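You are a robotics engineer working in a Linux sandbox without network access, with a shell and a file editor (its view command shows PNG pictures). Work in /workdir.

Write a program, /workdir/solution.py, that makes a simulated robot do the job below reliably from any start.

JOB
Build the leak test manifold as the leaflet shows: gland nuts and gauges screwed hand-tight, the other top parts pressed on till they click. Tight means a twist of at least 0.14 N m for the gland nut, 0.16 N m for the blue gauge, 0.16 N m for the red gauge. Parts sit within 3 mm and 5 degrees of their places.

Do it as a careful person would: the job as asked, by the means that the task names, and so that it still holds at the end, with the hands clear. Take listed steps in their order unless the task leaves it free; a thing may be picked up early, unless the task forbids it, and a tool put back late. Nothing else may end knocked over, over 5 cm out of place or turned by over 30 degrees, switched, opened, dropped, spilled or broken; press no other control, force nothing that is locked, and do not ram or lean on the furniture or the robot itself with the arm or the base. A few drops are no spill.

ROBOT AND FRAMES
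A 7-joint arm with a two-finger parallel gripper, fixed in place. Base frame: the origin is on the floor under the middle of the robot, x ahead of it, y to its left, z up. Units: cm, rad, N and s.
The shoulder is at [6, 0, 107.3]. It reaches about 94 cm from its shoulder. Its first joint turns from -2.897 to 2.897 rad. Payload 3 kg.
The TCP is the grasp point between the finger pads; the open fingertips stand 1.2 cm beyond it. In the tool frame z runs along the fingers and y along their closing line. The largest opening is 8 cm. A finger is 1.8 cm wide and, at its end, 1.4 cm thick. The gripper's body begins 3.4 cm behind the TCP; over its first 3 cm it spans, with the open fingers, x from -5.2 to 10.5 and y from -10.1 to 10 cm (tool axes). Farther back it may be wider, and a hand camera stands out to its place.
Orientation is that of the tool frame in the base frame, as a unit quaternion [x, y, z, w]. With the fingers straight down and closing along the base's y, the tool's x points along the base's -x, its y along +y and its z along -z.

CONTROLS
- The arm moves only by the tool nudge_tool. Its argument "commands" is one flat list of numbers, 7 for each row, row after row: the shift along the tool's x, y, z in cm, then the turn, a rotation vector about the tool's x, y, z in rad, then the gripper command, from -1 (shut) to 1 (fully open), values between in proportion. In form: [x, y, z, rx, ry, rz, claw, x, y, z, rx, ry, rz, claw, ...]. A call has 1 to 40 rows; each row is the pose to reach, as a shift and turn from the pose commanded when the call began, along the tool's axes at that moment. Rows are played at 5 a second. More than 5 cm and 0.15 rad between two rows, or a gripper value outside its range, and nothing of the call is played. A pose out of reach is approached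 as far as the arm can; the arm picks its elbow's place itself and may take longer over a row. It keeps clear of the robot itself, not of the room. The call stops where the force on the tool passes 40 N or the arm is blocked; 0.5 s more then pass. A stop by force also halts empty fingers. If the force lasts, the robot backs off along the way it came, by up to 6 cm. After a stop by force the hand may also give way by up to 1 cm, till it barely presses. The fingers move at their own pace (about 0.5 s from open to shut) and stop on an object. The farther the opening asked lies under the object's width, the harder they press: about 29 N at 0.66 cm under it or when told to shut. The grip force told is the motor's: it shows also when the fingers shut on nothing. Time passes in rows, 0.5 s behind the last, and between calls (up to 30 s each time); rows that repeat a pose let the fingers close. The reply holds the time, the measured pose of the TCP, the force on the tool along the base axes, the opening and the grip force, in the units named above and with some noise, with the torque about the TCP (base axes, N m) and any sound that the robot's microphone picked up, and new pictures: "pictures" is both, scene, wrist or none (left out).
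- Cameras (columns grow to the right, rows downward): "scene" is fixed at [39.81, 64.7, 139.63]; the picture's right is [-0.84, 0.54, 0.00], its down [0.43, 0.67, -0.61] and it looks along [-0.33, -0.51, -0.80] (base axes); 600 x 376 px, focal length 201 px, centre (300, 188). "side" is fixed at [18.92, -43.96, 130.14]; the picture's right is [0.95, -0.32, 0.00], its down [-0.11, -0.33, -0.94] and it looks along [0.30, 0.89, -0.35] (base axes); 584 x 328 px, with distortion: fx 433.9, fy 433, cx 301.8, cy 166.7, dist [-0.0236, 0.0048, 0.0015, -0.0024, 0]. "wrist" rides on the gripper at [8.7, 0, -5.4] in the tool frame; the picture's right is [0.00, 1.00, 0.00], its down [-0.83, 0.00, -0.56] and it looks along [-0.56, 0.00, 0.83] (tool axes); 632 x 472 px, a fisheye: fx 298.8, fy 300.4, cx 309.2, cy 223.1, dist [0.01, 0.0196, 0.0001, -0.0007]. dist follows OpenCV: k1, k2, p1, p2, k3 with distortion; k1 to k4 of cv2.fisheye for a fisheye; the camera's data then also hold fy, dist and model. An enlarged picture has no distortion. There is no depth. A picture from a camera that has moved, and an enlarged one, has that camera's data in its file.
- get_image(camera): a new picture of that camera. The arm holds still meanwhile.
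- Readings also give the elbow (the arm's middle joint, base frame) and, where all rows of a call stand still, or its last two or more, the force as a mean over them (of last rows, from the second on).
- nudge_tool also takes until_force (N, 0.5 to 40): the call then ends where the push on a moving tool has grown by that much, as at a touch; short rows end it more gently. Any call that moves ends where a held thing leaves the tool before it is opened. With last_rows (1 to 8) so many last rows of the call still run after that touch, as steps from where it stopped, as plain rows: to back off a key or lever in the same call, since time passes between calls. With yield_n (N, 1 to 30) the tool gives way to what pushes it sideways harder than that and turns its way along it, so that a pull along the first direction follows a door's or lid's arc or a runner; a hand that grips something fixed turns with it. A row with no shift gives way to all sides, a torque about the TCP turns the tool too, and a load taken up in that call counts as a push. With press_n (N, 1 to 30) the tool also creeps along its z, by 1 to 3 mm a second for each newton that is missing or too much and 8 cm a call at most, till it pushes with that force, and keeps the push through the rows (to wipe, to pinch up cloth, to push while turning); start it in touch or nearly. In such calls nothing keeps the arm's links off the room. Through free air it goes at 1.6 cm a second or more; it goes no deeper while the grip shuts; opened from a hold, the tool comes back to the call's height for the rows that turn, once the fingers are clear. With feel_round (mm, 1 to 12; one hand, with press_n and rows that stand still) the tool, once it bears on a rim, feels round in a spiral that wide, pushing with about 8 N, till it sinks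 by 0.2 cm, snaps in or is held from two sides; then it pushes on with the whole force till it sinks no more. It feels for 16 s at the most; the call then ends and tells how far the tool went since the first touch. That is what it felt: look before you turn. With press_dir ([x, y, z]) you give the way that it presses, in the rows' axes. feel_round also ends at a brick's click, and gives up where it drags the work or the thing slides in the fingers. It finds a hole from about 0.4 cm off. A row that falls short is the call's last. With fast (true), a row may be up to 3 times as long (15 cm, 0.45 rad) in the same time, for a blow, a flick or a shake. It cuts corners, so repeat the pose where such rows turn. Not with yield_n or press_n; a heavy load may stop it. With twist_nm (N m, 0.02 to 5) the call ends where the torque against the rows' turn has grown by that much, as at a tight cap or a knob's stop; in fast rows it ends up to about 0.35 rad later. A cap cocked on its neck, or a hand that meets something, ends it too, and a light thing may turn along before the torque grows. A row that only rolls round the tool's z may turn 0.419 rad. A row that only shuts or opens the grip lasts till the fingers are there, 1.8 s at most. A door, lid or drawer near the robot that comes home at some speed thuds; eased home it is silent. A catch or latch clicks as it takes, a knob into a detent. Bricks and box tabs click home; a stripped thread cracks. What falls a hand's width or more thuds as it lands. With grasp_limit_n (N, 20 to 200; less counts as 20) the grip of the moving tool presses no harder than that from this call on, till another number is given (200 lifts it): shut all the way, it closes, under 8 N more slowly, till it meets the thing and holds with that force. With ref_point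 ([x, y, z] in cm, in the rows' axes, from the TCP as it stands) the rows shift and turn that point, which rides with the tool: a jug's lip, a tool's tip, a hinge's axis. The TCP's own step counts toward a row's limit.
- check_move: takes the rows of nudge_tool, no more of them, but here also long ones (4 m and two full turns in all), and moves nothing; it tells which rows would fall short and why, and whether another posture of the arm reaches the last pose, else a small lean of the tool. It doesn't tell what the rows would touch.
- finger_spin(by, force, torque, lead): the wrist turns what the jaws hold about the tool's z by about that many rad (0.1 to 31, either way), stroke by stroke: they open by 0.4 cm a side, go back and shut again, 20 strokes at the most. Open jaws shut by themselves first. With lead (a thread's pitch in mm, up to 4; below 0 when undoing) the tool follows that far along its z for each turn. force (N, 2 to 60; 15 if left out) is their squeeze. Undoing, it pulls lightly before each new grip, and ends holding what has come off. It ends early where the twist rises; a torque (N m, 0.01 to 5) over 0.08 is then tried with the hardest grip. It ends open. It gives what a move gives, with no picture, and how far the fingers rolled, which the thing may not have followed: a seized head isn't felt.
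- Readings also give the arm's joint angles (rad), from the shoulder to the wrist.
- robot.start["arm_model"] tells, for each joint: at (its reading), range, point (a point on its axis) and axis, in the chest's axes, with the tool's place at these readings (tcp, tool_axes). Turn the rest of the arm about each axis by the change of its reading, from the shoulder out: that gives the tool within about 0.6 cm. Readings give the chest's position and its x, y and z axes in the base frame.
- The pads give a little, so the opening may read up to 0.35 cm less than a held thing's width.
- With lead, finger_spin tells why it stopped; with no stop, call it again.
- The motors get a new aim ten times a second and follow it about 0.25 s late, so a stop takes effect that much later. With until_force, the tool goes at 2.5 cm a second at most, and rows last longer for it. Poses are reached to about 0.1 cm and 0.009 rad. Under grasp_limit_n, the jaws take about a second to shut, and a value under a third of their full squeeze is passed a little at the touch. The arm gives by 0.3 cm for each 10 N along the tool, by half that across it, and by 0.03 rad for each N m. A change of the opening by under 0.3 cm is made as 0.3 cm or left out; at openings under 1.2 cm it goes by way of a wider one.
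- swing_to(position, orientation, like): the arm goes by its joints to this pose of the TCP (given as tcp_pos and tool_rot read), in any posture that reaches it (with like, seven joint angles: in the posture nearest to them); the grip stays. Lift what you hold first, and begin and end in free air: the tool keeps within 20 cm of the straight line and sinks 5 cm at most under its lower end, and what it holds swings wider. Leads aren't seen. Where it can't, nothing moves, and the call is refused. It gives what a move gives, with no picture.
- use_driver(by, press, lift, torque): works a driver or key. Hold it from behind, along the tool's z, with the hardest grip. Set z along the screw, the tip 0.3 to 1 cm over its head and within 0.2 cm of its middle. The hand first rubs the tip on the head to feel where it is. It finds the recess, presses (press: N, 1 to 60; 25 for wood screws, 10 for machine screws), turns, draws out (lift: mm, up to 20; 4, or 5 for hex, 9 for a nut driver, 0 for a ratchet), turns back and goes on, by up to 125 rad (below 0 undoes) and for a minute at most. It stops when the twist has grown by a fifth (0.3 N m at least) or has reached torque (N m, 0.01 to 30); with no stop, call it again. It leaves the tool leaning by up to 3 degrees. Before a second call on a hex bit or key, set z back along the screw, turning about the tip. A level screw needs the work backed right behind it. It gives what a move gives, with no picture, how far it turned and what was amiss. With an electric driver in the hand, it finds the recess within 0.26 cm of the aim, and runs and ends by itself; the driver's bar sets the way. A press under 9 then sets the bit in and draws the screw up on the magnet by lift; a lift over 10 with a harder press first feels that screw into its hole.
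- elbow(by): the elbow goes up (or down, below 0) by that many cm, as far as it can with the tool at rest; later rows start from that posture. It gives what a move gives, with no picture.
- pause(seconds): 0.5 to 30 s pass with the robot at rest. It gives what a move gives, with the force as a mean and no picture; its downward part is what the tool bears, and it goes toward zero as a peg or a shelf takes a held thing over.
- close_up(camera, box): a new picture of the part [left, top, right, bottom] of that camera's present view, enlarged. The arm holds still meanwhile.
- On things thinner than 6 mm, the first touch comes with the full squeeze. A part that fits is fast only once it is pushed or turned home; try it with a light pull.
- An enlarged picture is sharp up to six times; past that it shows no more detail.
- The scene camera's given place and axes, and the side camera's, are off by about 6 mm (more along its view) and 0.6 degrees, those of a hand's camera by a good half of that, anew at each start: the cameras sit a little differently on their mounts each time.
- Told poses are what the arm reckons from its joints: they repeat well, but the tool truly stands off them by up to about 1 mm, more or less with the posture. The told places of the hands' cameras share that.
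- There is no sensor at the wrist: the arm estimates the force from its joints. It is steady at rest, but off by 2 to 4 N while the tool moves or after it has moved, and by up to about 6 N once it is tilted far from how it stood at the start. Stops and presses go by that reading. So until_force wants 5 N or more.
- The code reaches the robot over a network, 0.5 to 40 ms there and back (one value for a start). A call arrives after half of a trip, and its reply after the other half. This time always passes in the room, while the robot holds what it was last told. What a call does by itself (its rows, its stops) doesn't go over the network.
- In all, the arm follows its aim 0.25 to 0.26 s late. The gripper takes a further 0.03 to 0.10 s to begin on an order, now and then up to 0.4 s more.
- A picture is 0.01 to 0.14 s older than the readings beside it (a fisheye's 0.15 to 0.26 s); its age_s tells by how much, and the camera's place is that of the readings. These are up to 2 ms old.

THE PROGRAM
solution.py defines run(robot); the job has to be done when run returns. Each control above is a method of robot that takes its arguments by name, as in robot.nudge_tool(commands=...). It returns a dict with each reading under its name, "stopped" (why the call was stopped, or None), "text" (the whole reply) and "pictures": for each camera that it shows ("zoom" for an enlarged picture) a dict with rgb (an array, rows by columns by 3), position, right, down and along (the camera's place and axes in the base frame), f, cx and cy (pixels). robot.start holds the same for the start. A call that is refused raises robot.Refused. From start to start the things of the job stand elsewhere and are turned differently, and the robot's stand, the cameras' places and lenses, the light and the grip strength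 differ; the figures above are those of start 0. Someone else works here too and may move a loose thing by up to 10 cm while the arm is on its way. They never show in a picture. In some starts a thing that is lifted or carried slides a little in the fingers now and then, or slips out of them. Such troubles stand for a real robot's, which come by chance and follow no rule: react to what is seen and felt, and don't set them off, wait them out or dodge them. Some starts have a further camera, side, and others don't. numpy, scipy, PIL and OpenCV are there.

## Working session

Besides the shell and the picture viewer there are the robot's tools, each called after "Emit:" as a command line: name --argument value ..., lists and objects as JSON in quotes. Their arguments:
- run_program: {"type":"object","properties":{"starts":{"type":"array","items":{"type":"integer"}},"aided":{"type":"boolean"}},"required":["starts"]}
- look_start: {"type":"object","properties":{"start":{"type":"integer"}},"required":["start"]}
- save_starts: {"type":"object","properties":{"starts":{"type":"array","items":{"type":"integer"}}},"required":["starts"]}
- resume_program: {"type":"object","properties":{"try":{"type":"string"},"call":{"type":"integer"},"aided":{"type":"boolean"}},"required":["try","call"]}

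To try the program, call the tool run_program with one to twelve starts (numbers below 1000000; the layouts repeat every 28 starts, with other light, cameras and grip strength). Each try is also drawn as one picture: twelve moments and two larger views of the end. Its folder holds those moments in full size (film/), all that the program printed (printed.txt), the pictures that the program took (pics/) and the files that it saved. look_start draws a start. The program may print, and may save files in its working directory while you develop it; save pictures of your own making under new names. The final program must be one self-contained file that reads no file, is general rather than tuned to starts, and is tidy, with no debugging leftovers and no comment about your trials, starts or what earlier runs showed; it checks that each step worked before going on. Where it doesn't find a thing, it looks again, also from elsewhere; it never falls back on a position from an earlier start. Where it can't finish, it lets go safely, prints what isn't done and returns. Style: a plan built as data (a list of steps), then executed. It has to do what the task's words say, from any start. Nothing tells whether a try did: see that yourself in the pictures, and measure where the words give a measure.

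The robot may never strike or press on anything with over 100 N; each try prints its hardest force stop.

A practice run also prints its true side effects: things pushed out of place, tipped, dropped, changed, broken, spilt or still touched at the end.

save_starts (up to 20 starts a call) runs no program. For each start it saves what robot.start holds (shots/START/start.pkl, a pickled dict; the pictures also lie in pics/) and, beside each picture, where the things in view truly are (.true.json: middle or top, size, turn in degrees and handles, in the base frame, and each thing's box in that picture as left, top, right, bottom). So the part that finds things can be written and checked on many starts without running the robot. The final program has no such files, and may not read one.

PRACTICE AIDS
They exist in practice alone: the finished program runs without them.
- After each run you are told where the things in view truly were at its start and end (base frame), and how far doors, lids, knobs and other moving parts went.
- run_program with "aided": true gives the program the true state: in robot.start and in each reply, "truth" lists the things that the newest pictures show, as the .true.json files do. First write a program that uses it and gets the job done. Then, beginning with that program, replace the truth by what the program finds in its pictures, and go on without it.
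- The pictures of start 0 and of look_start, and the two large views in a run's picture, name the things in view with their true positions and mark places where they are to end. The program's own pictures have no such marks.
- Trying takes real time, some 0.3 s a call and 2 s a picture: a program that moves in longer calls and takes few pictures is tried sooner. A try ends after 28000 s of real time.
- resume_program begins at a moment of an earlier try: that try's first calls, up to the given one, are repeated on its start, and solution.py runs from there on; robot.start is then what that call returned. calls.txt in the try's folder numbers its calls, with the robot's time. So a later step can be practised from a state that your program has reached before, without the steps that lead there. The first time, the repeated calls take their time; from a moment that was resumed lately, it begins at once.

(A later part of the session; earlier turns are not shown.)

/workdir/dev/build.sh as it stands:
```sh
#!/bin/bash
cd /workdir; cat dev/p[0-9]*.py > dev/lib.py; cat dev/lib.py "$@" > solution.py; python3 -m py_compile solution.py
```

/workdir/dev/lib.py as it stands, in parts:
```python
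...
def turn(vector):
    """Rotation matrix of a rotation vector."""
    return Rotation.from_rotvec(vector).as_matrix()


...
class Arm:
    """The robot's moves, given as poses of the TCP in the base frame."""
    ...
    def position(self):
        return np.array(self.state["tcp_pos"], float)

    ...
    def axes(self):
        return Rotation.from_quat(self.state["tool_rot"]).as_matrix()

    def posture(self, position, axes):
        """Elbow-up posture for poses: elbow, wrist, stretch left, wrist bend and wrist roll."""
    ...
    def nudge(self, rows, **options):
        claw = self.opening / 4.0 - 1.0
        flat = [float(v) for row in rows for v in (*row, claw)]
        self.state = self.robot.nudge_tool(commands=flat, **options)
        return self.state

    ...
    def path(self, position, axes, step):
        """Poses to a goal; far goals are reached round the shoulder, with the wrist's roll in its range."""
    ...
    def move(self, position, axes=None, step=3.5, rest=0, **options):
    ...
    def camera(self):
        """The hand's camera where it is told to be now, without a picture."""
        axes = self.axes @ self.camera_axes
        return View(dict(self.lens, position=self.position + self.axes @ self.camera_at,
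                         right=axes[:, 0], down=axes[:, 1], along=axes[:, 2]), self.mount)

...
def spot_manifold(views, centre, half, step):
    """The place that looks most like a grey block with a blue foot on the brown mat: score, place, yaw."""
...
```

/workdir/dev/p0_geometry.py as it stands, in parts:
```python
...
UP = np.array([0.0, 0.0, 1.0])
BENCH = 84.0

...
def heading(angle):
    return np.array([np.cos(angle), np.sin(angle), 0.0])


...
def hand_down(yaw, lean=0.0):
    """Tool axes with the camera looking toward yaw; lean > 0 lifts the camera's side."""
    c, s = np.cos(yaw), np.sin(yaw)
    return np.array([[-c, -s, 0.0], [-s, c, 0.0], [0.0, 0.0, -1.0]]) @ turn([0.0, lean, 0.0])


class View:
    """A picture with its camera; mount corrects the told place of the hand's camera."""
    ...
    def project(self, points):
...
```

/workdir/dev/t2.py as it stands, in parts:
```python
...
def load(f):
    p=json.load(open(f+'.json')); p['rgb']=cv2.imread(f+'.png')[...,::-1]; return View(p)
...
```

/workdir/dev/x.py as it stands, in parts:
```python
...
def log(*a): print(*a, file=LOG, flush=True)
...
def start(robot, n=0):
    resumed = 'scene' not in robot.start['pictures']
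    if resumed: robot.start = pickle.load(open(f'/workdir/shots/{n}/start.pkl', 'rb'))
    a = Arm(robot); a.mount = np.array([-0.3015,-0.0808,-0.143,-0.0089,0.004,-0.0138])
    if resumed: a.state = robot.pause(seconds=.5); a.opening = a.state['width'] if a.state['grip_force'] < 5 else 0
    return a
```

```bash
cd /workdir && cat dev/x.py dev/g2.py
```

```text
import pickle, time
LOG = open('log.txt', 'w')
def log(*a): print(*a, file=LOG, flush=True)
STD = {'stopped','text','clock','tcp_pos','tool_rot','ft_force','ft_torque','width','grip_force','joint angles','elbow','chest position','chest axes','pictures','truth',"joints allow a turn about the tool's z of"}
def st(a, tag=''):
    s = a.state
    log(tag, s['clock'], s['tcp_pos'], 'F', s['ft_force'], 'T', s['ft_torque'], 'w', s['width'], s['grip_force'], (s['stopped'] or '')[:70], {k: v for k, v in s.items() if k not in STD and 'stopped' not in k and k != 'mean force'} or '')
M0 = np.array([59.41, 36.99, 88.4]); MR = turn([0, 0, -1.572])
def man(u, v, w=0): return M0 + MR @ [u, v, w]
def exact(a, p, R):
    a.move(p, R, rest=1)
    for _ in range(3):
        if np.linalg.norm(a.position - p) < .025: break
        a.move(p, R, rest=1)
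def jaws(a, w, **k):
    a.opening = w; a.nudge([[0] * 6] * 2, **k)
def over(a, p, R, z=95):
    a.move([*a.position[:2], max(z, a.position[2])]); a.move([p[0], p[1], z], R)
def pick(a, xy, z, R, w, f=30):
    a.opening = w; over(a, xy, R); exact(a, np.array([*xy, z]), R); jaws(a, 0, grasp_limit_n=f); st(a, 'grip')
SH = []
def shot(a, p, h=2.):
    SH.append(a.zoom(p + np.array([[-h, -h, -h], [h, h, h], [h, -h, 0], [-h, h, 0]])).rgb)
    ims = [cv2.resize(i[..., ::-1], (400, 400), interpolation=cv2.INTER_AREA) for i in SH]
    ims += [ims[0] * 0] * (-len(ims) % 4)
    cv2.imwrite('shots.png', np.vstack([np.hstack(ims[k:k + 4]) for k in range(0, len(ims), 4)]))
def truth(robot, name):
    for t in robot.get_image(camera='wrist')['truth']:
        if name in t['name']: log('   ', t['name'], t['centre'], t['yaw'], t['tilt'], t['foot_top_z'])
def start(robot, n=0):
    resumed = 'scene' not in robot.start['pictures']
    if resumed: robot.start = pickle.load(open(f'/workdir/shots/{n}/start.pkl', 'rb'))
    a = Arm(robot); a.mount = np.array([-0.3015,-0.0808,-0.143,-0.0089,0.004,-0.0138])
    if resumed: a.state = robot.pause(seconds=.5); a.opening = a.state['width'] if a.state['grip_force'] < 5 else 0
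    return a
from lib import *
import pickle
o=pickle.load(open('../runs/008_start0/views.pkl','rb'))
V=[View(p) for s,p in o]
for v in V: v.img=cv2.GaussianBlur(np.log(v.rgb.astype('f4')+12),(0,0),.8)
G=dict(x=59.2,y=37.0,z=88.2,yaw=-1.58,L=13.0,W=5.15,
 u1=-9,v1=-3,u2=0,v2=-3,u3=9,v3=-3,hb=.8,rbi=.76,rbo=1.0,uv=4.5,vv=-3,rv=.5,
 ug1=-5.7,vg1=2.8,ug2=5.7,vg2=2.8,rg=.66,us=0,vs=2.8,hs=.5,rsi=.95,rso=1.2,un1=-11.3,vn1=2.8,hn1=1.4,rn1=.5,un2=11.3,vn2=2.8,hn2=1.4,rn2=.66)
names=list(G); x0=np.r_[np.zeros(6),[G[k] for k in names]]
a=np.linspace(0,2*np.pi,40,endpoint=False)
def curves(x):
    g=dict(zip(names,x[6:])); P=[];T=[];I=[]
    def circ(u,v,h,r):
        P.append(np.c_[u+r*np.cos(a),v+r*np.sin(a),h+0*a]); T.append(np.c_[-np.sin(a),np.cos(a),0*a]); I.append(np.full(40,len(I)))
    for k in '123': circ(g['u'+k],g['v'+k],g['hb'],g['rbi'])
    circ(g['uv'],g['vv'],0,g['rv'])
    for k in '12': circ(g['ug'+k],g['vg'+k],0,g['rg']); circ(g['un'+k],g['vn'+k],g['hn'+k],g['rn'+k])
    circ(g['us'],g['vs'],g['hs'],g['rsi'])
    t=np.linspace(-.9,.9,40)
    for s in (-1,1):
        P.append(np.c_[t*g['L'],s*g['W']+0*t,0*t]); T.append(np.c_[1+0*t,0*t,0*t]); I.append(np.full(40,len(I)))
        P.append(np.c_[s*g['L']+0*t,t*g['W'],0*t]); T.append(np.c_[0*t,1+0*t,0*t]); I.append(np.full(40,len(I)))
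    R=turn([0,0,g['yaw']])
    return np.vstack(P)@R.T+[g['x'],g['y'],g['z']], np.vstack(T)@R.T, np.concatenate(I)
def match(x,reach):
    P,T,I=curves(x); out=[]
    for v in V:
        v.set_mount(x[:6]); u=v.project(P); t=unit(v.project(P+.01*T)-u); n=np.c_[t[:,1],-t[:,0]]
        s=np.arange(-reach-1,reach+1.01,.5)
        q=(u[:,None]+s[None,:,None]*n[:,None]).astype('f4')
        pr=cv2.remap(v.img,q[...,0],q[...,1],cv2.INTER_LINEAR,borderMode=cv2.BORDER_REPLICATE)
        g=np.linalg.norm(pr[:,2:]-pr[:,:-2],axis=-1); w=g*np.exp(-.5*(s[1:-1]/reach)**2)
        k=w[:,1:-1].argmax(1)+1; i=np.arange(len(k)); A,B,C=g[i,k-1],g[i,k],g[i,k+1]
        d=s[1:-1][k]+.5*np.clip((A-C)/(2*(A-2*B+C)-1e-9),-1,1)
        ok=(B>.04)&(u.min(1)>reach+2)&(u.max(1)<630-reach)
        out.append((ok,(u+d[:,None]*n)[ok],n[ok]))
    return out
def res(x,M,ex=None):
    P,T,I=curves(x); r=[]
    for k,(v,(ok,q,n)) in enumerate(zip(V,M)):
        v.set_mount(x[:6]); r.append(dot(v.project(P[ok]+(0 if ex is None else ex[k]))-q,n))
    return np.concatenate(r)
x=x0.copy()
for reach in (24,20,14,10,8,6,4,4,3,3):
    M=match(x,reach); free=np.arange(len(x)) if reach<12 else np.arange(12)
    def f(y):
        z=x.copy(); z[free]=y; return res(z,M)
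    s=least_squares(f,x[free],loss='cauchy',f_scale=max(.7,reach/6),x_scale='jac',max_nfev=15); x[free]=s.x
    print(reach,np.median(abs(s.fun)).round(2),end='; ')
print(x[:6].round(4)); print({k:round(float(v),3) for k,v in zip(names,x[6:])})
# per-view shifts
ex=np.zeros((len(V),3))
for reach in (4,3,2):
    s=least_squares(lambda y:np.r_[res(np.r_[x[:10],y[:len(x)-10]],M,y[len(x)-10:].reshape(-1,3)),y[len(x)-10:]*20],np.r_[x[10:],ex.ravel()],loss='cauchy',f_scale=.5,x_scale='jac',max_nfev=15)
    x[10:]=s.x[:len(x)-10]; ex=s.x[len(x)-10:].reshape(-1,3)
print(np.median(abs(s.fun))); print(ex.round(3).T);print({k:round(float(v),3) for k,v in zip(names,x[6:])})
ims=[]
for k in (0,2,6,11):
    im=np.ascontiguousarray(V[k].rgb[...,::-1]); P,T,I=curves(x)
    for u in V[k].project(P+ex[k]): cv2.circle(im,tuple((u*16).round().astype(int)),8,(0,0,255),-1,cv2.LINE_AA,4)
    ims.append(im)
cv2.imwrite('../pics/m.png',np.vstack([np.hstack(ims[:2]),np.hstack(ims[2:])]))
```

```bash
cd /workdir && ls shots/0 shots/0/pics start0/pics pics runs/008_start0 && cat shots/0/pics/*scene.true.json | head -c 3000; cat dev/base.py dev/t2.py dev/hand.py
```

```text
pics:
leaf0.png
leaf1.png
leaf2.png
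m.png

runs/008_start0:
calls.txt
film
film.png
log.txt
pics
printed.txt
solution.py
views.pkl

shots/0:
pics
start.pkl

shots/0/pics:
000_scene.json
000_scene.png
000_scene.true.json
000_side.json
000_side.png
000_side.true.json
000_wrist.json
000_wrist.png
000_wrist.true.json

start0/pics:
000_scene.json
000_scene.png
000_side.json
000_side.png
000_wrist.json
000_wrist.png
{"time_s": 0.0, "things": [{"name": "valve seat", "centre": [39.3, 29.7, 84.8], "size": [1.4, 1.4, 1.2], "yaw": -33.0, "tilt": 0, "foot_top_z": [84.2, 85.4]}, {"name": "valve spindle", "centre": [41.4, 23.0, 85.9], "size": [1.4, 1.4, 3.4], "yaw": -52.0, "tilt": 0, "foot_top_z": [84.2, 87.6], "box": [222, 200, 229, 209]}, {"name": "valve seat", "centre": [42.2, 40.1, 84.8], "size": [1.4, 1.4, 1.2], "yaw": 101.0, "tilt": 0, "foot_top_z": [84.2, 85.4]}, {"name": "valve spindle", "centre": [43.2, 30.3, 85.9], "size": [1.4, 1.4, 3.4], "yaw": -176.0, "tilt": 0, "foot_top_z": [84.2, 87.6], "box": [225, 221, 232, 229]}, {"name": "valve seat", "centre": [38.9, 35.5, 84.8], "size": [1.4, 1.4, 1.2], "yaw": -112.0, "tilt": 0, "foot_top_z": [84.2, 85.4]}, {"name": "valve spindle", "centre": [41.0, 51.4, 85.9], "size": [1.4, 1.4, 3.4], "yaw": 91.0, "tilt": 0, "foot_top_z": [84.2, 87.6], "box": [265, 283, 271, 290]}, {"name": "gauze strainer", "centre": [46.7, 46.5, 85.3], "size": [1.8, 1.8, 2.2], "yaw": 13.0, "tilt": 0, "foot_top_z": [84.2, 86.4], "box": [234, 277, 243, 287]}, {"name": "gland nut", "centre": [47.8, 29.8, 84.9], "size": [3.0, 2.6, 1.4], "yaw": -47.0, "tilt": 0, "foot_top_z": [84.2, 85.6], "box": [208, 227, 219, 238]}, {"name": "gland nut", "centre": [47.0, 55.0, 84.9], "size": [3.0, 2.6, 1.4], "yaw": -91.0, "tilt": 0, "foot_top_z": [84.2, 85.6], "box": [245, 309, 259, 323]}, {"name": "gland nut", "centre":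 [46.2, 22.5, 84.9], "size": [3.0, 2.6, 1.4], "yaw": -120.0, "tilt": 0, "foot_top_z": [84.2, 85.6], "box": [205, 207, 216, 217]}, {"name": "sight ring", "centre": [47.3, 62.5, 84.9], "size": [3.3, 3.3, 1.4], "yaw": -175.0, "tilt": 0, "foot_top_z": [84.2, 85.6], "box": [257, 343, 273, 363]}, {"name": "safety vent", "centre": [61.3, 19.2, 84.9], "size": [1.7, 1.5, 3.7], "yaw": 47.0, "tilt": 90, "foot_top_z": [84.2, 85.7], "box": [150, 224, 164, 230]}, {"name": "blue gauge", "centre": [40.0, 14.7, 86.4], "size": [5.2, 5.2, 4.4], "yaw": 130.0, "tilt": 0, "foot_top_z": [84.2, 88.5], "box": [210, 174, 228, 190]}, {"name": "red gauge", "centre": [59.8, 7.2, 86.4], "size": [5.2, 5.2, 4.4], "yaw": -16.0, "tilt": 0, "foot_top_z": [84.2, 88.6], "box": [140, 184, 162, 201]}, {"name": "blue coupler", "centre": [65.4, 58.5, 85.4], "size": [2.4, 2.4, 4.6], "yaw": -47.0, "tilt": 90, "foot_top_z": [84.2, 86.6]}, {"name": "red coupler", "centre": [67.7, 42.2, 85.6], "size": [2.7, 2.7, 4.6], "yaw": 48.0, "tilt": 90, "foot_top_z": [83.7, 87.4], "box": [130, 309, 153, 326]}]}import numpy as np, cv2, pickle, json
from scipy.spatial.transform import Rotation as Rot

def down(yaw):
    """fingers down; tool x points along -(cos yaw, sin yaw)"""
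    c, s = np.cos(yaw), np.sin(yaw)
    return np.array([[-c, -s, 0], [-s, c, 0], [0, 0, -1.]])

class Arm:
    def __init__(s, robot):
        s.r = robot; s.last = robot.start; s.claw = 1.0
    @property
    def p(s): return np.array(s.last['tcp_pos'], float)
    @property
    def R(s): return Rot.from_quat(s.last['tool_rot']).as_matrix()
    def move(s, p, R=None, claw=None, step=4.0, hold=1, **kw):
        R0, p0 = s.R, s.p
        if R is None: R = R0
        if claw is not None: s.claw = claw
        d = R0.T @ (np.array(p, float) - p0); rv = Rot.from_matrix(R0.T @ R).as_rotvec()
        n = int(max(1, np.ceil(np.linalg.norm(d) / step), np.ceil(np.linalg.norm(rv) / .14)))
        rows = [list(d * k / n) + list(rv * k / n) + [s.claw] for k in range(1, n + 1)]
        rows += [rows[-1]] * hold
        s.last = s.r.nudge_tool(commands=[float(v) for r in rows for v in r], **kw)
        return s.last
from lib import *
import pickle,json
im=np.full((560,900,3),255,'u1'); out={}; ims=[]
for s in range(28):
    d=pickle.load(open(f'../shots/{s}/start.pkl','rb')); V={k:View(p) for k,p in d['pictures'].items()}
    sc,c,yaw=spot_manifold(list(V.values()),(6,0),95,1.0)
    th=json.load(open(f'../shots/{s}/pics/000_scene.true.json'))['things']
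    P=np.array([t['centre'] for t in th]); q=(P-c)@turn([0,0,yaw])
    if q[:,1].mean()>0: yaw+=np.pi; q=(P-c)@turn([0,0,yaw])
    out[s]=(c,yaw); print(s,((np.array([6,0,0])-c)@turn([0,0,yaw]))[:2].round(),end='; ')
    for t,p in zip(th,q):
        col=(255,0,0) if 'gauge' in t['name'] else (0,0,255) if t['tilt']>30 else (0,0,0)
        cv2.circle(im,(int(450+p[0]*10),int(250-p[1]*10)),3,col,-1)
cv2.rectangle(im,(300,190),(600,310),(0,200,0)); 
for g in range(-40,41,10): cv2.putText(im,str(g),(440+g*10,550),0,.4,0); cv2.putText(im,str(g),(2,254-g*10),0,.4,0)
pickle.dump(out,open('coarse.pkl','wb'))
cv2.imwrite('../pics/m.png',im)
o=pickle.load(open('../runs/007_start0/hand.pkl','rb'))
import json
def load(f):
    p=json.load(open(f+'.json')); p['rgb']=cv2.imread(f+'.png')[...,::-1]; return View(p)
def tri(obs):
    return least_squares(lambda x:np.concatenate([v.project(x)-u for v,u in obs]),[80,40,95]).x.round(1)
side=load('../start0/pics/000_side'); w=load('../runs/004_start0/pics/007_wrist'); w.set_mount(np.array([-0.3015,-0.0808,-0.143,-0.0089,0.004,-0.0138]))
f=lambda x,y:np.array([(x-692)/.8475,(y-600)/.8475])
print(); print('topL',tri([(side,(448,85)),(w,f(1052,899))]),'topR',tri([(side,(573,123)),(w,f(785,882))]),'botR',tri([(side,(488,262)),(w,f(797,694))]))
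import pickle, cv2, numpy as np, glob
from scipy.spatial.transform import Rotation as Rot
out=pickle.load(open(glob.glob('runs/007_start0/**/hand.pkl',recursive=True)[0],'rb'))
ims=[]
for k,(st,r) in enumerate(out):
    c=r['pictures']['zoom']; R=Rot.from_quat(st['tool_rot']).as_matrix(); p=np.array(st['tcp_pos'])
    if k==5: ims.append(cv2.resize(c['rgb'][...,::-1],(600,600))); continue
    ax=R[:,0] if k<2 else R[:,1]
    h=[15,6,15,6,5][k]; z0=[-10,-2,-10,-2,-1][k]; x0=[2,2,0,0,0][k]
    u,v=np.meshgrid(np.linspace(-h,h,600)+x0,np.linspace(-h,h,600)+z0)
    P=p+u[...,None]*ax+v[...,None]*R[:,2]-c['position']
    z=P@c['along']; x=P@c['right']/z*c['f']+c['cx']; y=P@c['down']/z*c['f']+c['cy']
    o=cv2.remap(np.ascontiguousarray(c['rgb'][...,::-1]),x.astype('f4'),y.astype('f4'),cv2.INTER_CUBIC)
    st_=5 if h>10 else 1
    for g in range(-30,30,st_):
        a=int((g-x0+h)/(2*h)*599); b=int((g-z0+h)/(2*h)*599)
        cv2.line(o,(a,0),(a,599),(0,255,0) if g else (0,0,255),1); cv2.line(o,(0,b),(599,b),(0,255,0) if g else (0,0,255),1)
        cv2.putText(o,str(g),(a+2,12),0,.4,(0,0,255)); cv2.putText(o,str(g),(2,b-2),0,.4,(0,0,255))
    ims.append(o); print(st['width'])
cv2.imwrite('pics/m.png',np.vstack([np.hstack(ims[0:3]),np.hstack(ims[3:6])]))
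```

View /workdir/start0/pics/000_scene.png

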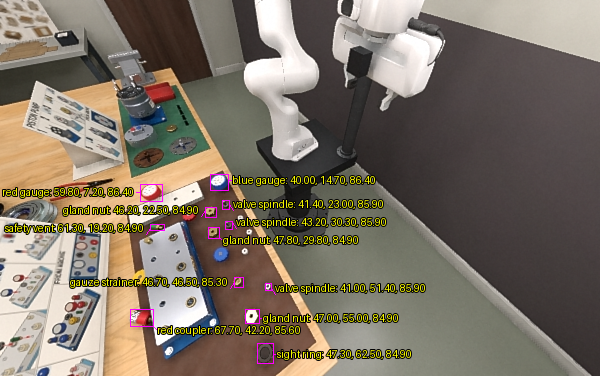

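View /workdir/start0/pics/000_wrist.png

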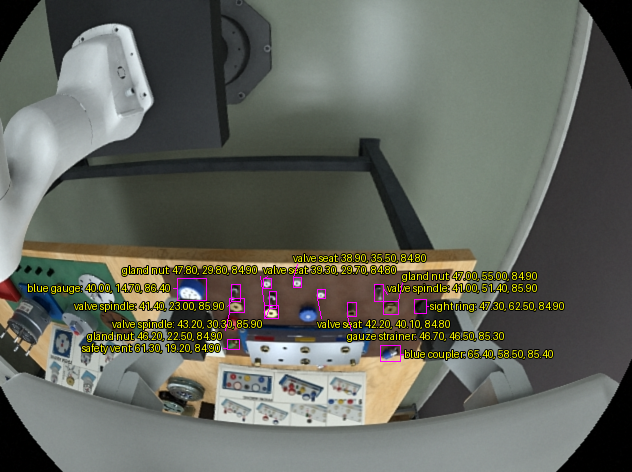

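View /workdir/start0/pics/000_side.png

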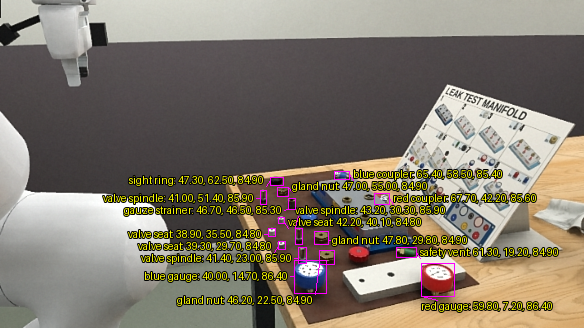

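```bash
cd /workdir && ls runs/004_start0/pics runs/005_start0/pics runs/006_start0/pics runs/008_start0/pics | head -120; cat dev/e1.py; cat dev/e5.py
```

```text
runs/004_start0/pics:
000_scene.json
000_scene.png
000_side.json
000_side.png
000_wrist.json
000_wrist.png
003_wrist.json
003_wrist.png
004_zoom.json
004_zoom.png
007_wrist.json
007_wrist.png
008_zoom.json
008_zoom.png
009_zoom.json
009_zoom.png

runs/005_start0/pics:
000_scene.json
000_scene.png
000_side.json
000_side.png
000_wrist.json
000_wrist.png
003_zoom.json
003_zoom.png
004_zoom.json
004_zoom.png
007_wrist.json
007_wrist.png
008_zoom.json
008_zoom.png
009_zoom.json
009_zoom.png
010_zoom.json
010_zoom.png
011_zoom.json
011_zoom.png
012_zoom.json
012_zoom.png
013_zoom.json
013_zoom.png
014_zoom.json
014_zoom.png
015_zoom.json
015_zoom.png
016_zoom.json
016_zoom.png
017_zoom.json
017_zoom.png
018_zoom.json
018_zoom.png
019_zoom.json
019_zoom.png

runs/006_start0/pics:
000_scene.json
000_scene.png
000_side.json
000_side.png
000_wrist.json
000_wrist.png

runs/008_start0/pics:
000_scene.json
000_scene.png
000_side.json
000_side.png
000_wrist.json
000_wrist.png
006_zoom.json
006_zoom.png
008_zoom.json
008_zoom.png
013_zoom.json
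013_zoom.png
015_zoom.json
015_zoom.png
020_zoom.json
020_zoom.png
023_zoom.json
023_zoom.png
029_zoom.json
029_zoom.png
032_zoom.json
032_zoom.png
039_zoom.json
039_zoom.png
041_zoom.json
041_zoom.png
046_zoom.json
046_zoom.png
048_zoom.json
048_zoom.png
054_zoom.json
054_zoom.png
057_zoom.json
057_zoom.png

import pickle, time
def run(robot):
    a = Arm(robot)
    log = open('log.txt', 'w')
    print(a.upper, a.fore, a.fore_skew, a.hand_length, a.wrist_offset, a.roll_zero, a.camera_at, a.camera_axes, file=log)
    C = np.array([60., 36., 88.])
    a.move([45, 36, 119], hand_down(0))
    out = []
    t0 = time.time()
    for yaw, lean, dist in [(0, .6, 22), (0, 0, 22), (np.pi/2, .3, 22), (-np.pi/2, .3, 22), (np.pi, .3, 22), (np.pi, -.1, 22),(0,-.3,22)]:
        R = hand_down(yaw, lean)
        cam = R @ a.camera_axes
        for dy in (-7, 7):
            c = C + [0, dy, 0]
            p = c - dist * cam[:, 2] - R @ a.camera_at
            if dy < 0: a.move(a.position * [1, 1, 0] + [0, 0, 112], a.axes); a.move(p * [1, 1, 0] + [0, 0, 112], R)
            a.move(p, R, rest=2)
            ps = a.posture(p, R)
            print(np.round(p, 2), a.state['tcp_pos'], np.round(Rotation.from_matrix(R.T @ a.axes).as_rotvec(), 4), a.state['joint angles'], round(float(ps['bend']), 2), round(float(ps['roll']), 2), ps['elbow'].round(), a.state['elbow'], a.state['stopped'], file=log)
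            v = a.zoom([c + [x, y, 0] for x in (-6, 6) for y in (-8, 8)])
            out.append((a.state, v.picture))
    print(time.time() - t0, file=log)
    for p, lean in [((84, 20, 100), 0), ((90, 20, 100), -.5), ((96, 20, 100), -.8)]:
        poses = a.path(np.array(p, float), hand_down(0.2, lean), 30)[-1:]
        r = robot.check_move(commands=[float(v) for v in a.rows(poses)[0]] + [1.])
        print(r, a.posture(*poses[0]), file=log)
    pickle.dump(out, open('views.pkl', 'wb'))
def feel(a, n, w=3, rows=3):
    a.nudge([[0] * 6] * rows, press_n=n, feel_round=w); st(a, 'feel')
def side(robot, P, h=30):
    u = View(robot.start['pictures']['side']).project(P)
    SH.append(robot.close_up(camera='side', box=[int(v) for v in (*(u - h), *(u + h))])['pictures']['zoom']['rgb'])
def run(robot):
    a = start(robot); jaws(a, 7); a.move(a.position + [0, 0, 5])
    ax = heading(np.radians(-43)); c = np.array([61.3, 19.2, 84.95])
    R = hand_down(np.radians(-43))
    pick(a, (c + .5 * ax)[:2], 85.6, R, 2.6); shot(a, a.position)
    S = np.array([42., 37, 84.95]); R = hand_down(np.pi / 2)
    over(a, S, R); a.move([*S[:2], 85.9], R); a.move([*S[:2], 85.3], R, step=.1, until_force=6); st(a, 'down'); jaws(a, 2.6)
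    a.move(a.position + [0, 0, 8]); truth(robot, 'vent')
    for name in ('vent',):
        R = hand_down(np.pi / 2, .87)
        tip = np.array([0, 0, .75])
        g = S + [0, .3, 0]; p = g - R @ tip + [0, 0, .35]
        a.move(p + [0, 0, 8], R); a.move(p - 2 * R[:, 2], R); a.move(p, R, step=.3, until_force=6); st(a, 'at'); jaws(a, 0); st(a, 'grip'); shot(a, a.position); side(robot, p + [0, 3, 2], 45)
        a.move(p + [0, 0, 8], R); truth(robot, name); shot(a, a.position)
        Q = turn([np.pi / 2, 0, 0]); R2 = Q @ R
        off = Q @ (p - (S + [0, -2.45, 0]))
        p2 = np.array([42., 44, 84.2]) + off
        a.move(p2 + [0, 0, 6], R2); truth(robot, name); shot(a, a.position)
        a.move(p2 + [0, 0, .5], R2); a.move(p2 - [0, 0, .5], R2, step=.1, until_force=5); st(a, 'stand'); log(p2); truth(robot, name); side(robot, p2 + [0, -3, 2], 45)
        jaws(a, 3); a.move(a.position - 4 * R2[:, 2], step=.5); truth(robot, name); shot(a, p2); a.move(a.position + [0, 0, 8])
    R = hand_down(0)
    pick(a, (42, 44), 87.6, R, 3); shot(a, a.position)
    H = man(4.5, -2.8, 0); R = hand_down(np.pi / 2); over(a, H, R, 97); p = H + [0, 0, 3.4 + .3]; a.move(p, R, rest=1); shot(a, H + [0, 0, 1])
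    a.move(p - [0, 0, 1.5], R, step=.1, until_force=6); st(a, 'in'); truth(robot, 'vent'); feel(a, 8); truth(robot, 'vent')
    jaws(a, 2.6); a.move(p + [0, 0, 2]); truth(robot, 'vent'); jaws(a, 0)
    a.move(H + [0, 0, 3.5], R, step=.1, until_force=6); st(a, 'touch')
    for n in (12, 20, 30): a.nudge([[0] * 6] * 8, press_n=n); st(a, 'press'); truth(robot, 'vent')
    a.move(p + [0, 0, 4]); jaws(a, 4.2); shot(a, H + [0, 0, 1])
    R = hand_down(0)
    pick(a, (47.9, 37.6), 86.1, R, 5); shot(a, a.position)
    H = man(0, -2.8, 3.0); over(a, H, R, 98); p = H + [0.0, 0, 1.9 + .3]; a.move(p, R, rest=1)
    a.move(p - [0, 0, 2], R, step=.1, until_force=6); st(a, 'in'); truth(robot, 'wheel')
    if a.position[2] > 93: feel(a, 8)
    for n in (12, 20, 30): a.nudge([[0] * 6] * 8, press_n=n); st(a, 'press'); truth(robot, 'blue hand')
    jaws(a, 4.6); a.move(p + [0, 0, 2]); shot(a, H)
```

View /workdir/runs/004_start0/pics/007_wrist.png

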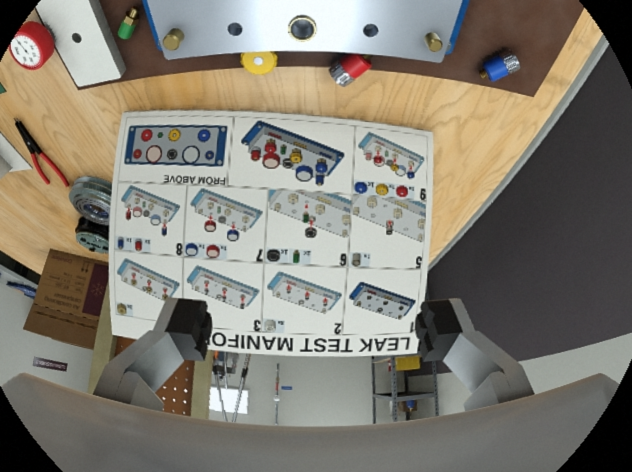

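```bash
cd /workdir/dev && cat > t3.py <<'E'
from lib import *
import pickle
co=pickle.load(open('coarse.pkl','rb'))
for s in range(28):
    d=pickle.load(open(f'../shots/{s}/start.pkl','rb'))
    class R: start=d
    a=Arm(R); c,yaw=co[s]; M=turn([0,0,yaw])
    print(s,'sh',((a.shoulder-c)@M)[:2].round(),round(a.shoulder[2],1),'tcp',((a.position-c)@M)[:2].round(),a.position[2],'q1 %.2f q7 %.2f'%(d['joint angles'][0],d['joint angles'][6]),'man',c[:2],'cams',[(k[:2],*((np.array(p['position'])-c)@M).round().astype(int).tolist()) for k,p in d['pictures'].items() if k!='wrist'])
print(a.ranges,a.upper,a.fore,a.hand_length,a.wrist_offset)
E
python3 t3.py
python3 - <<'E'
import cv2,numpy as np
ims=[cv2.resize(cv2.imread(f'/workdir/shots/{s}/pics/000_scene.png'),(600,376)) for s in (0,1,7,11,22,13)]
cv2.imwrite('/workdir/pics/m.png',np.vstack([np.hstack(ims[:2]),np.hstack(ims[2:4]),np.hstack(ims[4:])]))
E
```

```text
0 sh [ 36. -52.] 107.3 tcp [ -1. -51.] 119.02 q1 1.21 q7 1.41 man [58. 37.] cams [('sc', -28, -18, 54), ('si', 80, -40, 44)]
1 sh [-12. -54.] 107.3 tcp [-18.  -5.] 116.12 q1 0.93 q7 0.96 man [51. 32.] cams [('sc', 33, -80, 70), ('si', -112, -32, 49)]
2 sh [ 42. -39.] 107.3 tcp [36. -0.] 117.03 q1 0.09 q7 0.12 man [44. 42.] cams [('sc', 92, -5, 54), ('si', -62, -62, 34)]
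3 sh [ 33. -44.] 107.3 tcp [38. -1.] 117.19 q1 0.61 q7 0.64 man [15. 54.] cams [('sc', -3, 12, 70), ('si', -71, -33, 50)]
4 sh [ 36. -60.] 107.3 tcp [  4. -38.] 116.11 q1 0.98 q7 0.94 man [68. 32.] cams [('sc', -16, -29, 70), ('si', 81, -22, 30)]
5 sh [ 33. -56.] 107.3 tcp [ 18. -24.] 119.43 q1 0.41 q7 0.47 man [59. 38.] cams [('sc', -28, -16, 54), ('si', -81, -22, 40)]
6 sh [ 36. -57.] 107.3 tcp [ -1. -47.] 117.5 q1 1.24 q7 1.28 man [63. 37.] cams [('sc', 86, -42, 70), ('si', -58, -74, 34)]
7 sh [-31. -57.] 107.3 tcp [-29. -20.] 111.14 q1 1.22 q7 1.42 man [32. 59.] cams [('sc', 7, -10, 70), ('si', -85, -22, 41)]
8 sh [ 41. -55.] 107.3 tcp [  7. -28.] 117.3 q1 0.90 q7 0.92 man [60. 42.] cams [('sc', 91, -21, 70), ('si', 69, -62, 50)]
9 sh [ 33. -57.] 107.3 tcp [  3. -17.] 110.75 q1 1.25 q7 1.45 man [19. 64.] cams [('sc', 15, 14, 70), ('si', -79, -22, 49)]
10 sh [ 23. -54.] 107.3 tcp [34. -8.] 119.37 q1 0.50 q7 0.53 man [29. 54.] cams [('sc', -24, -10, 70), ('si', -53, -67, 50)]
11 sh [-57. -15.] 107.3 tcp [-24.  18.] 113.35 q1 1.18 q7 1.45 man [38. 50.] cams [('sc', -14, 33, 70), ('si', 78, -11, 43)]
12 sh [ 35. -58.] 107.3 tcp [ -2. -53.] 114.07 q1 0.54 q7 0.57 man [ 71. -19.] cams [('sc', 43, 2, 54), ('si', 83, -42, 38)]
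13 sh [ 37. -50.] 107.3 tcp [-10. -47.] 116.36 q1 1.29 q7 1.42 man [58. 33.] cams [('sc', -29, -38, 70), ('si', -73, -39, 40)]
14 sh [ 32. -53.] 107.3 tcp [ -9. -39.] 119.03 q1 -0.29 q7 -0.32 man [ 38. -53.] cams [('sc', -2, -3, 70), ('si', -75, -45, 36)]
15 sh [ 46. -49.] 107.3 tcp [ 22. -26.] 116.96 q1 0.87 q7 0.81 man [58. 42.] cams [('sc', -20, -38, 70), ('si', -52, -71, 30)]
16 sh [ 32. -63.] 107.3 tcp [ 16. -35.] 115.35 q1 0.45 q7 0.48 man [69. 33.] cams [('sc', 82, -48, 70), ('si', -74, -40, 50)]
17 sh [ -7. -65.] 107.3 tcp [-38. -26.] 116.35 q1 1.29 q7 1.42 man [58. 40.] cams [('sc', -30, 4, 70), ('si', 78, -22, 45)]
18 sh [ 32. -54.] 107.3 tcp [ 31. -22.] 112.94 q1 0.10 q7 0.08 man [60. 33.] cams [('sc', -17, -37, 70), ('si', -76, -23, 47)]
19 sh [ 38. -57.] 107.3 tcp [ -4. -41.] 116.74 q1 1.28 q7 1.31 man [59. 43.] cams [('sc', -11, -36, 54), ('si', -77, -23, 49)]
20 sh [ 42. -49.] 107.3 tcp [20. -8.] 119.34 q1 0.48 q7 0.51 man [54. 43.] cams [('sc', -22, -31, 54), ('si', -69, -54, 39)]
21 sh [ 42. -55.] 107.3 tcp [  1. -25.] 113.62 q1 0.95 q7 0.96 man [60. 43.] cams [('sc', 107, -21, 70), ('si', -72, -41, 47)]
22 sh [-51. -43.] 107.3 tcp [-43.  10.] 112.45 q1 1.38 q7 1.42 man [57. 43.] cams [('sc', -35, 22, 70), ('si', 71, -38, 49)]
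23 sh [ 37. -65.] 107.3 tcp [-10. -43.] 111.28 q1 1.07 q7 1.07 man [73. 32.] cams [('sc', 101, -61, 70), ('si', 79, -32, 40)]
24 sh [ 36. -54.] 107.3 tcp [  1. -25.] 120.08 q1 0.85 q7 0.88 man [60. 37.] cams [('sc', 86, -39, 70), ('si', 81, -36, 32)]
25 sh [  8. -50.] 107.3 tcp [-30. -27.] 111.23 q1 1.09 q7 1.55 man [37. 40.] cams [('sc', -5, 9, 70), ('si', 73, -34, 46)]
26 sh [-37. -55.] 107.3 tcp [-35.  -4.] 115.88 q1 0.70 q7 0.71 man [71. 11.] cams [('sc', 9, -100, 70), ('si', 77, -25, 49)]
27 sh [  9. -56.] 107.3 tcp [ 27. -25.] 110.47 q1 0.30 q7 0.31 man [36. 48.] cams [('sc', 2, 4, 70), ('si', -74, -27, 40)]
[[-2.86234  2.86234]
 [-1.72788  1.72788]
 [-2.86234  2.86234]
 [ 0.10472  3.03687]
 [-2.86234  2.86234]
 [-0.57596  3.12414]
 [-3.64774  2.07694]] 32.658972733385234 39.27285194635093 20.692735000000003 8.80570096373866
```

View /workdir/pics/m.png

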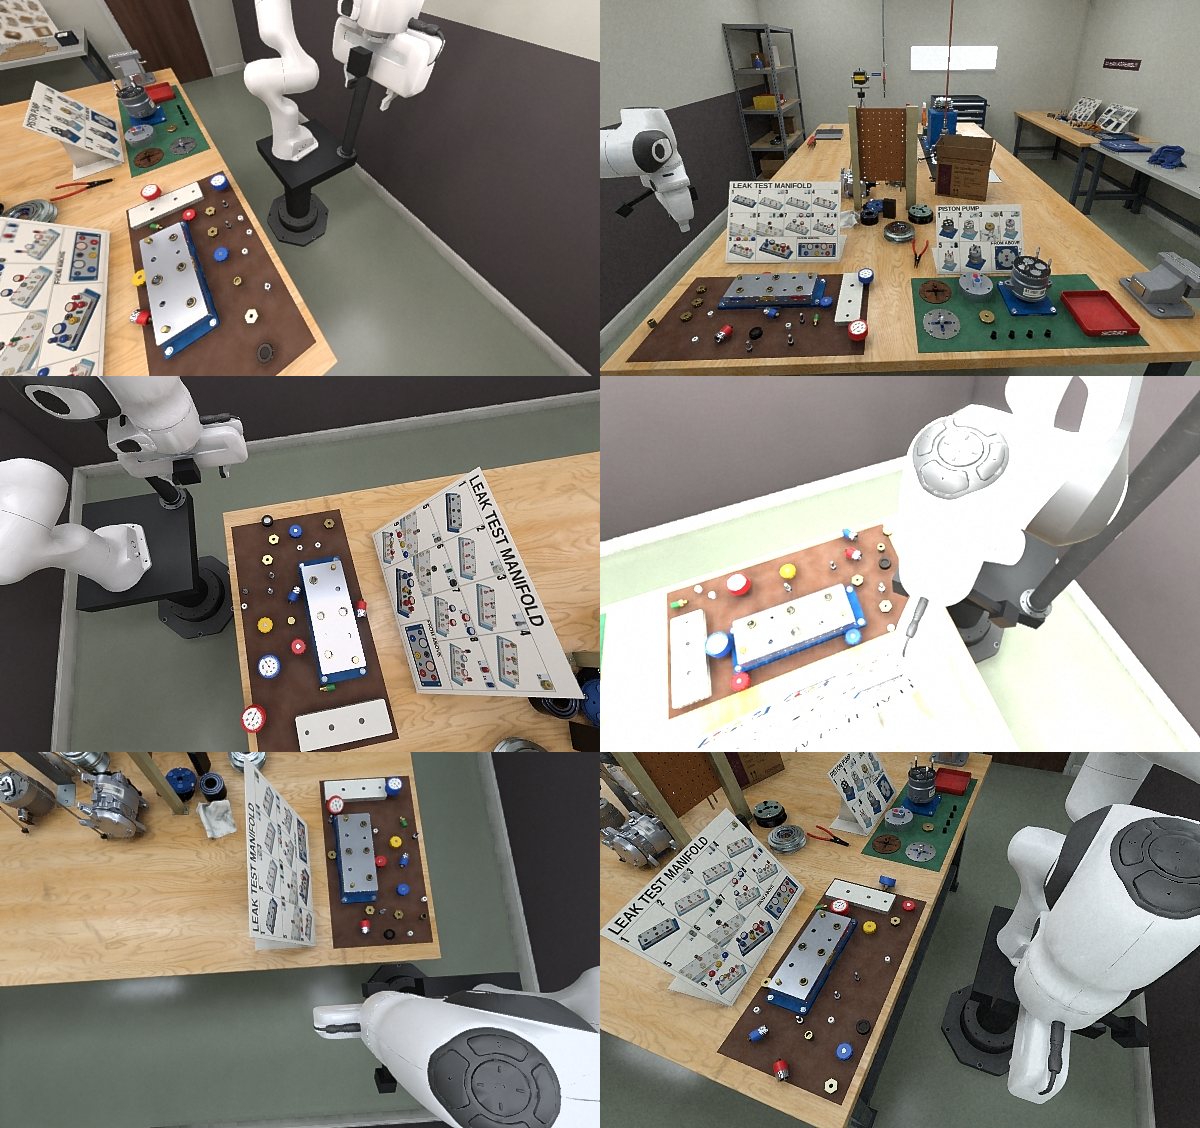

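```bash
cd /workdir/dev
cat > p3_room.py <<'E'


class Solid:
    """A box with three half sizes, or a cylinder round its third axis with two."""

    def __init__(self, centre, axes, half):
        self.centre, self.axes, self.half = np.asarray(centre, float), axes, np.asarray(half, float)
        self.extent = np.abs(axes) @ self.half[[0, -2, -1]]

    def gap(self, points):
        q = np.abs((points - self.centre) @ self.axes)
        if len(self.half) == 2:
            q = np.stack([np.hypot(q[..., 0], q[..., 1]), q[..., 2]], -1)
        q = q - self.half
        return np.linalg.norm(np.maximum(q, 0), axis=-1) + np.minimum(q.max(-1), 0)


def gap_to(solids, points, cap=3.0):
    """Each point's distance to the nearest solid, counted up to cap."""
    flat = points.reshape(-1, 3)
    gaps = np.full(len(flat), cap)
    low, high = flat.min(0), flat.max(0)
    for solid in solids:
        first, last = solid.centre - solid.extent - cap, solid.centre + solid.extent + cap
        if np.all(first < high) and np.all(last > low):
            near = np.flatnonzero(flat[:, 2] < last[2])
            near = near[np.all(np.abs(flat[near, :2] - solid.centre[:2]) < solid.extent[:2] + cap, axis=1)]
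            gaps[near] = np.minimum(gaps[near], solid.gap(flat[near]))
    return gaps.reshape(points.shape[:-1])


def lattice(xs, ys, zs, step):
    """Points on the faces of a box."""
    ticks = [np.linspace(a, b, int(np.ceil(abs(b - a) / step)) + 1) for a, b in (xs, ys, zs)]
    points = np.stack(np.meshgrid(*ticks), -1).reshape(-1, 3)
    return points[np.any(np.isclose(points, points.min(0)) | np.isclose(points, points.max(0)), axis=1)]


HAND_BODY = np.vstack([lattice((-2.2, 2.2), (-10.2, 10.2), (-3.4, -3.4), 1.3),
                       lattice((-2.8, 2.8), (-10.2, 10.2), (-10.5, -6.0), 2.8),
                       lattice((-5.2, -5.2), (-3.0, 3.0), (-8.5, -4.7), 2.0),
                       lattice((-1.3, 1.3), (-1.4, 1.4), (-1.2, 1.2), 1.4) @ turn([0, 0.59, 0]) + [9.6, 0, -6.7],
                       lattice((4.0, 7.0), (-1.4, 1.4), (-6.5, -6.5), 1.5)])
FINGER = np.vstack([lattice((-0.9, 0.9), (0.0, 1.4), (0.0, TIP), 0.6),
                    lattice((-0.9, 0.9), (0.0, 1.6), (-0.7, -0.7), 0.9),
                    lattice((-1.0, 1.0), (0.3, 2.1), (-1.5, -1.5), 1.0),
                    lattice((-1.1, 1.1), (0.8, 2.6), (-2.4, -2.4), 1.1)])


def fingers(opening):
    one = FINGER + [0.0, opening / 2, 0.0]
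    return np.vstack([one, one * [1, -1, 1]])


def placed(points, positions, axes):
    """Points of the tool frame at each of some poses."""
    return positions[:, None] + points @ np.swapaxes(axes, 1, 2)
E
sed -i 's/^BENCH = 84.0/BENCH = 84.0\nTIP = 1.15/' p0_geometry.py
cat > c1.py <<'E'

import pickle, time
def strain(a, P, R):
    ps = a.posture(P, R); lo, hi = a.ranges[6]
    m = np.stack([(ps['stretch'] - 1.0) / 4, (ps['span'] - 30) / 8, (ps['bend'] - .35) / .3, (2.25 - ps['bend']) / .3, (ps['roll'] - lo - .2) / .4, (hi - .2 - ps['roll']) / .4], -1)
    return np.where(m.min(-1) < 0, np.inf, (np.clip(1 - m, 0, 1) ** 2).sum(-1)), ps
def clear(a, solids, P, R, w=8.):
    ps = a.posture(P, R); z = R[:, :, 2]
    g = gap_to(solids, placed(np.vstack([HAND_BODY, fingers(w)]), P, R)).min(1)
    balls = np.stack([P - 14 * z, P - 21 * z, P - 27 * z] + [ps['wrist'] + t * (ps['elbow'] - ps['wrist']) for t in (0, .2, .4, .7, 1)], 1)
    return np.minimum(g, gap_to(solids, balls, 10.).min(1) - 7)
def vantage(a, solids, points, eyes, costs, yaws, leans, yawcost=lambda y: 0):
    C = [(e, hand_down(y, l), c + yawcost(y)) for e, c in zip(eyes, costs) for y in yaws for l in leans]
    E, R, c = (np.array(x) for x in zip(*C)); P = E - R @ a.camera_at
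    q = (points[None] - E[:, None]) @ (R @ a.camera_axes)
    ax = np.abs(np.arctan2(q[..., 0], q[..., 2])); ay = np.arctan2(q[..., 1], q[..., 2])
    over = np.maximum(np.maximum(ax - .9, ay - .2), -.62 - ay).max(1)
    c = c + strain(a, P, R)[0] + 10 * np.maximum(over, 0) + .3 * np.arccos(np.clip((np.einsum('ij,nij->n', a.axes, R) - 1) / 2, -1, 1))
    for ks in np.array_split(np.argsort(c), len(c) // 100 + 1):
        for k, g in zip(ks, clear(a, solids, P[ks], R[ks])):
            if g > 2 and np.isfinite(c[k]): return P[k], R[k], c[k]
def travel(a, solids, p, R):
    p0, R0, s0 = a.position, a.axes, a.state
    for lift in (0, 4, 8, 14):
        z = max(p0[2], p[2]) + lift
        legs = [(p, R)] if lift == 0 else [(np.r_[p0[:2], z], R0), (np.r_[p[:2], z], R), (p, R)]
        poses = []
        for q, Q in legs:
            poses += a.path(q, Q, 3.5); a.state = dict(s0, tcp_pos=q, tool_rot=Rotation.from_matrix(Q).as_quat()); a.state['joint angles'] = [0] * 6 + [a.posture(q, Q)['roll']]
        a.state = s0
        P, Q = (np.array(x) for x in zip(*poses))
        if clear(a, solids, P, Q).min() > 1.5 and a.posture(P, Q)['stretch'].min() > .7:
            for q, Q in legs: a.move(q, Q, rest=2 * (q is p))
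            if a.state['stopped'] or np.linalg.norm(a.position - p) > .3: log('travel', a.state['stopped'], a.position - p)
            return True
    log('no path'); return False
def run(robot):
    a = Arm(robot); out = []; t0 = time.time()
    def keep(tag, r):
        pic = list(r['pictures'].values())[0]; out.append(dict(tag=tag, pic=pic, truth=r.get('truth'), state={k: v for k, v in r.items() if k in ('tcp_pos', 'tool_rot', 'width', 'joint angles', 'elbow')}))
    def zoom(tag, points, margin=4):
        px = a.camera().project(points).reshape(-1, 2); size = np.array([632, 472])
        half = np.clip(np.ptp(px, axis=0).max() / 2 + margin, 53, 235); mid = np.clip((px.min(0) + px.max(0)) / 2, half, size - half)
        keep(tag, robot.close_up(camera='wrist', box=[int(round(v)) for v in (*(mid - half), *(mid + half))]))
    sc, c, yaw = spot_manifold([View(p) for p in robot.start['pictures'].values()], (6, 0), 95, 1.0)
    if ((a.shoulder - c) @ turn([0, 0, yaw]))[1] > 0: yaw += np.pi
    M = turn([0, 0, yaw]); c[2] = BENCH
    at = lambda u, v, w=0: c + M @ [u, v, w]
    rect = lambda u0, u1, v0, v1, w=0: np.array([at(u, v, w) for u in (u0, u1) for v in (v0, v1)])
    solids = [Solid(c, M, (200, 200, 10)), Solid(at(0, 40), M, (200, 28, 27))]
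    a.move([*a.position[:2], 120])
    yaws = yaw + np.arange(24) * np.pi / 12
    for k, u in enumerate((0, 22, -22)):
        off = [(du, dv, dw) for du in (-8, -4, 0, 4, 8) for dv in (-12, -8, -4, 0, 4) for dw in (-3, 0)]
        p, R, cost = vantage(a, solids, rect(u - 14, u + 14, -25, 15), [at(u + x, -2 + y, 40 + z) for x, y, z in off], [np.linalg.norm(o) / 5 for o in off], yaws, (0, .15, .3, .45, .6))
        log('station', u, ((p + R @ a.camera_at - c) @ M).round(), round(cost, 2))
        if not travel(a, solids, p, R): continue
        keep('full', robot.get_image(camera='wrist'))
        for v0, v1 in ((-25, -2), (-6, 17)): zoom('tile', rect(u - 14, u + 14, v0, v1))
        if k == 0:
            for w, side in ((8, -1), (8, 1), (2, 0)):
                a.opening = w; a.nudge([[0] * 6] * 3)
                zoom('finger', a.position + (lattice((-1, 1), (side * 4.4 - 1.5, side * 4.4 + 1.5) if side else (-2.4, 2.4), (-1, 1.2), 9)) @ a.axes.T)
            a.opening = 8
    for y0 in (0, np.pi / 2, np.pi, -np.pi / 2):
        off = [(du, dv, dw) for du in (-8, -4, 0, 4, 8) for dv in (-12, -8, -4, 0) for dw in (0, 4)]
        r = vantage(a, solids, rect(-14, 14, -6, 6, 4.6), [at(x, -4 + y, 27 + z) for x, y, z in off], [np.linalg.norm(o) / 8 for o in off], yaw + y0 + np.array([-.5, -.25, 0, .25, .5]), (-.2, 0, .15, .3, .45, .6))
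        log('calib', y0, r and r[2])
        if r and travel(a, solids, *r[:2]): zoom('manifold', rect(-15, 15, -6, 6, 4.6), 8)
    things = []
    for t in robot.start['truth'] + [t for o in out for t in o['truth'] or []]:
        if not any(np.allclose(t['centre'], s['centre'], atol=.5) for s in things): things.append(t)
    log(len(things), [t['name'] for t in things[16:]])
    for t in sorted(things, key=lambda t: ((t['centre'] - c) @ M)[0]):
        q = np.array(t['centre'])
        if abs((q - c) @ M)[0] > 40 or abs((q - c) @ M)[1] > 28: continue
        back = ((q - c) @ M)[1] > 4; rs = np.random.RandomState(int(q[0] * 10))
        off = [(d * (np.cos(e) * UP + np.sin(e) * heading(h)), (d - 19) / 8 + abs(e - (.15 if back else .5)) * (9 if back else 2) + rs.rand()) for d in (19, 25, 32, 39) for e in (.15, .35, .55) for h in np.arange(8) * np.pi / 4]
        r = vantage(a, solids, q + lattice((-3, 3), (-3, 3), (0, 0), 9), [q + o for o, _ in off], [k for _, k in off], yaws[::2], (0, .3, .6))
        if r and travel(a, solids, *r[:2]): zoom('close', q + lattice((-2.8, 2.8), (-2.8, 2.8), (-1, 1), 9), 0); out[-1]['of'] = t
        else: log('no view', t['name'])
    pickle.dump(dict(views=out, things=things, centre=c, yaw=yaw), open('data.pkl', 'wb')); log(time.time() - t0)
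E
./build.sh dev/x.py dev/c1.py && echo ok
```

```text
ok
```

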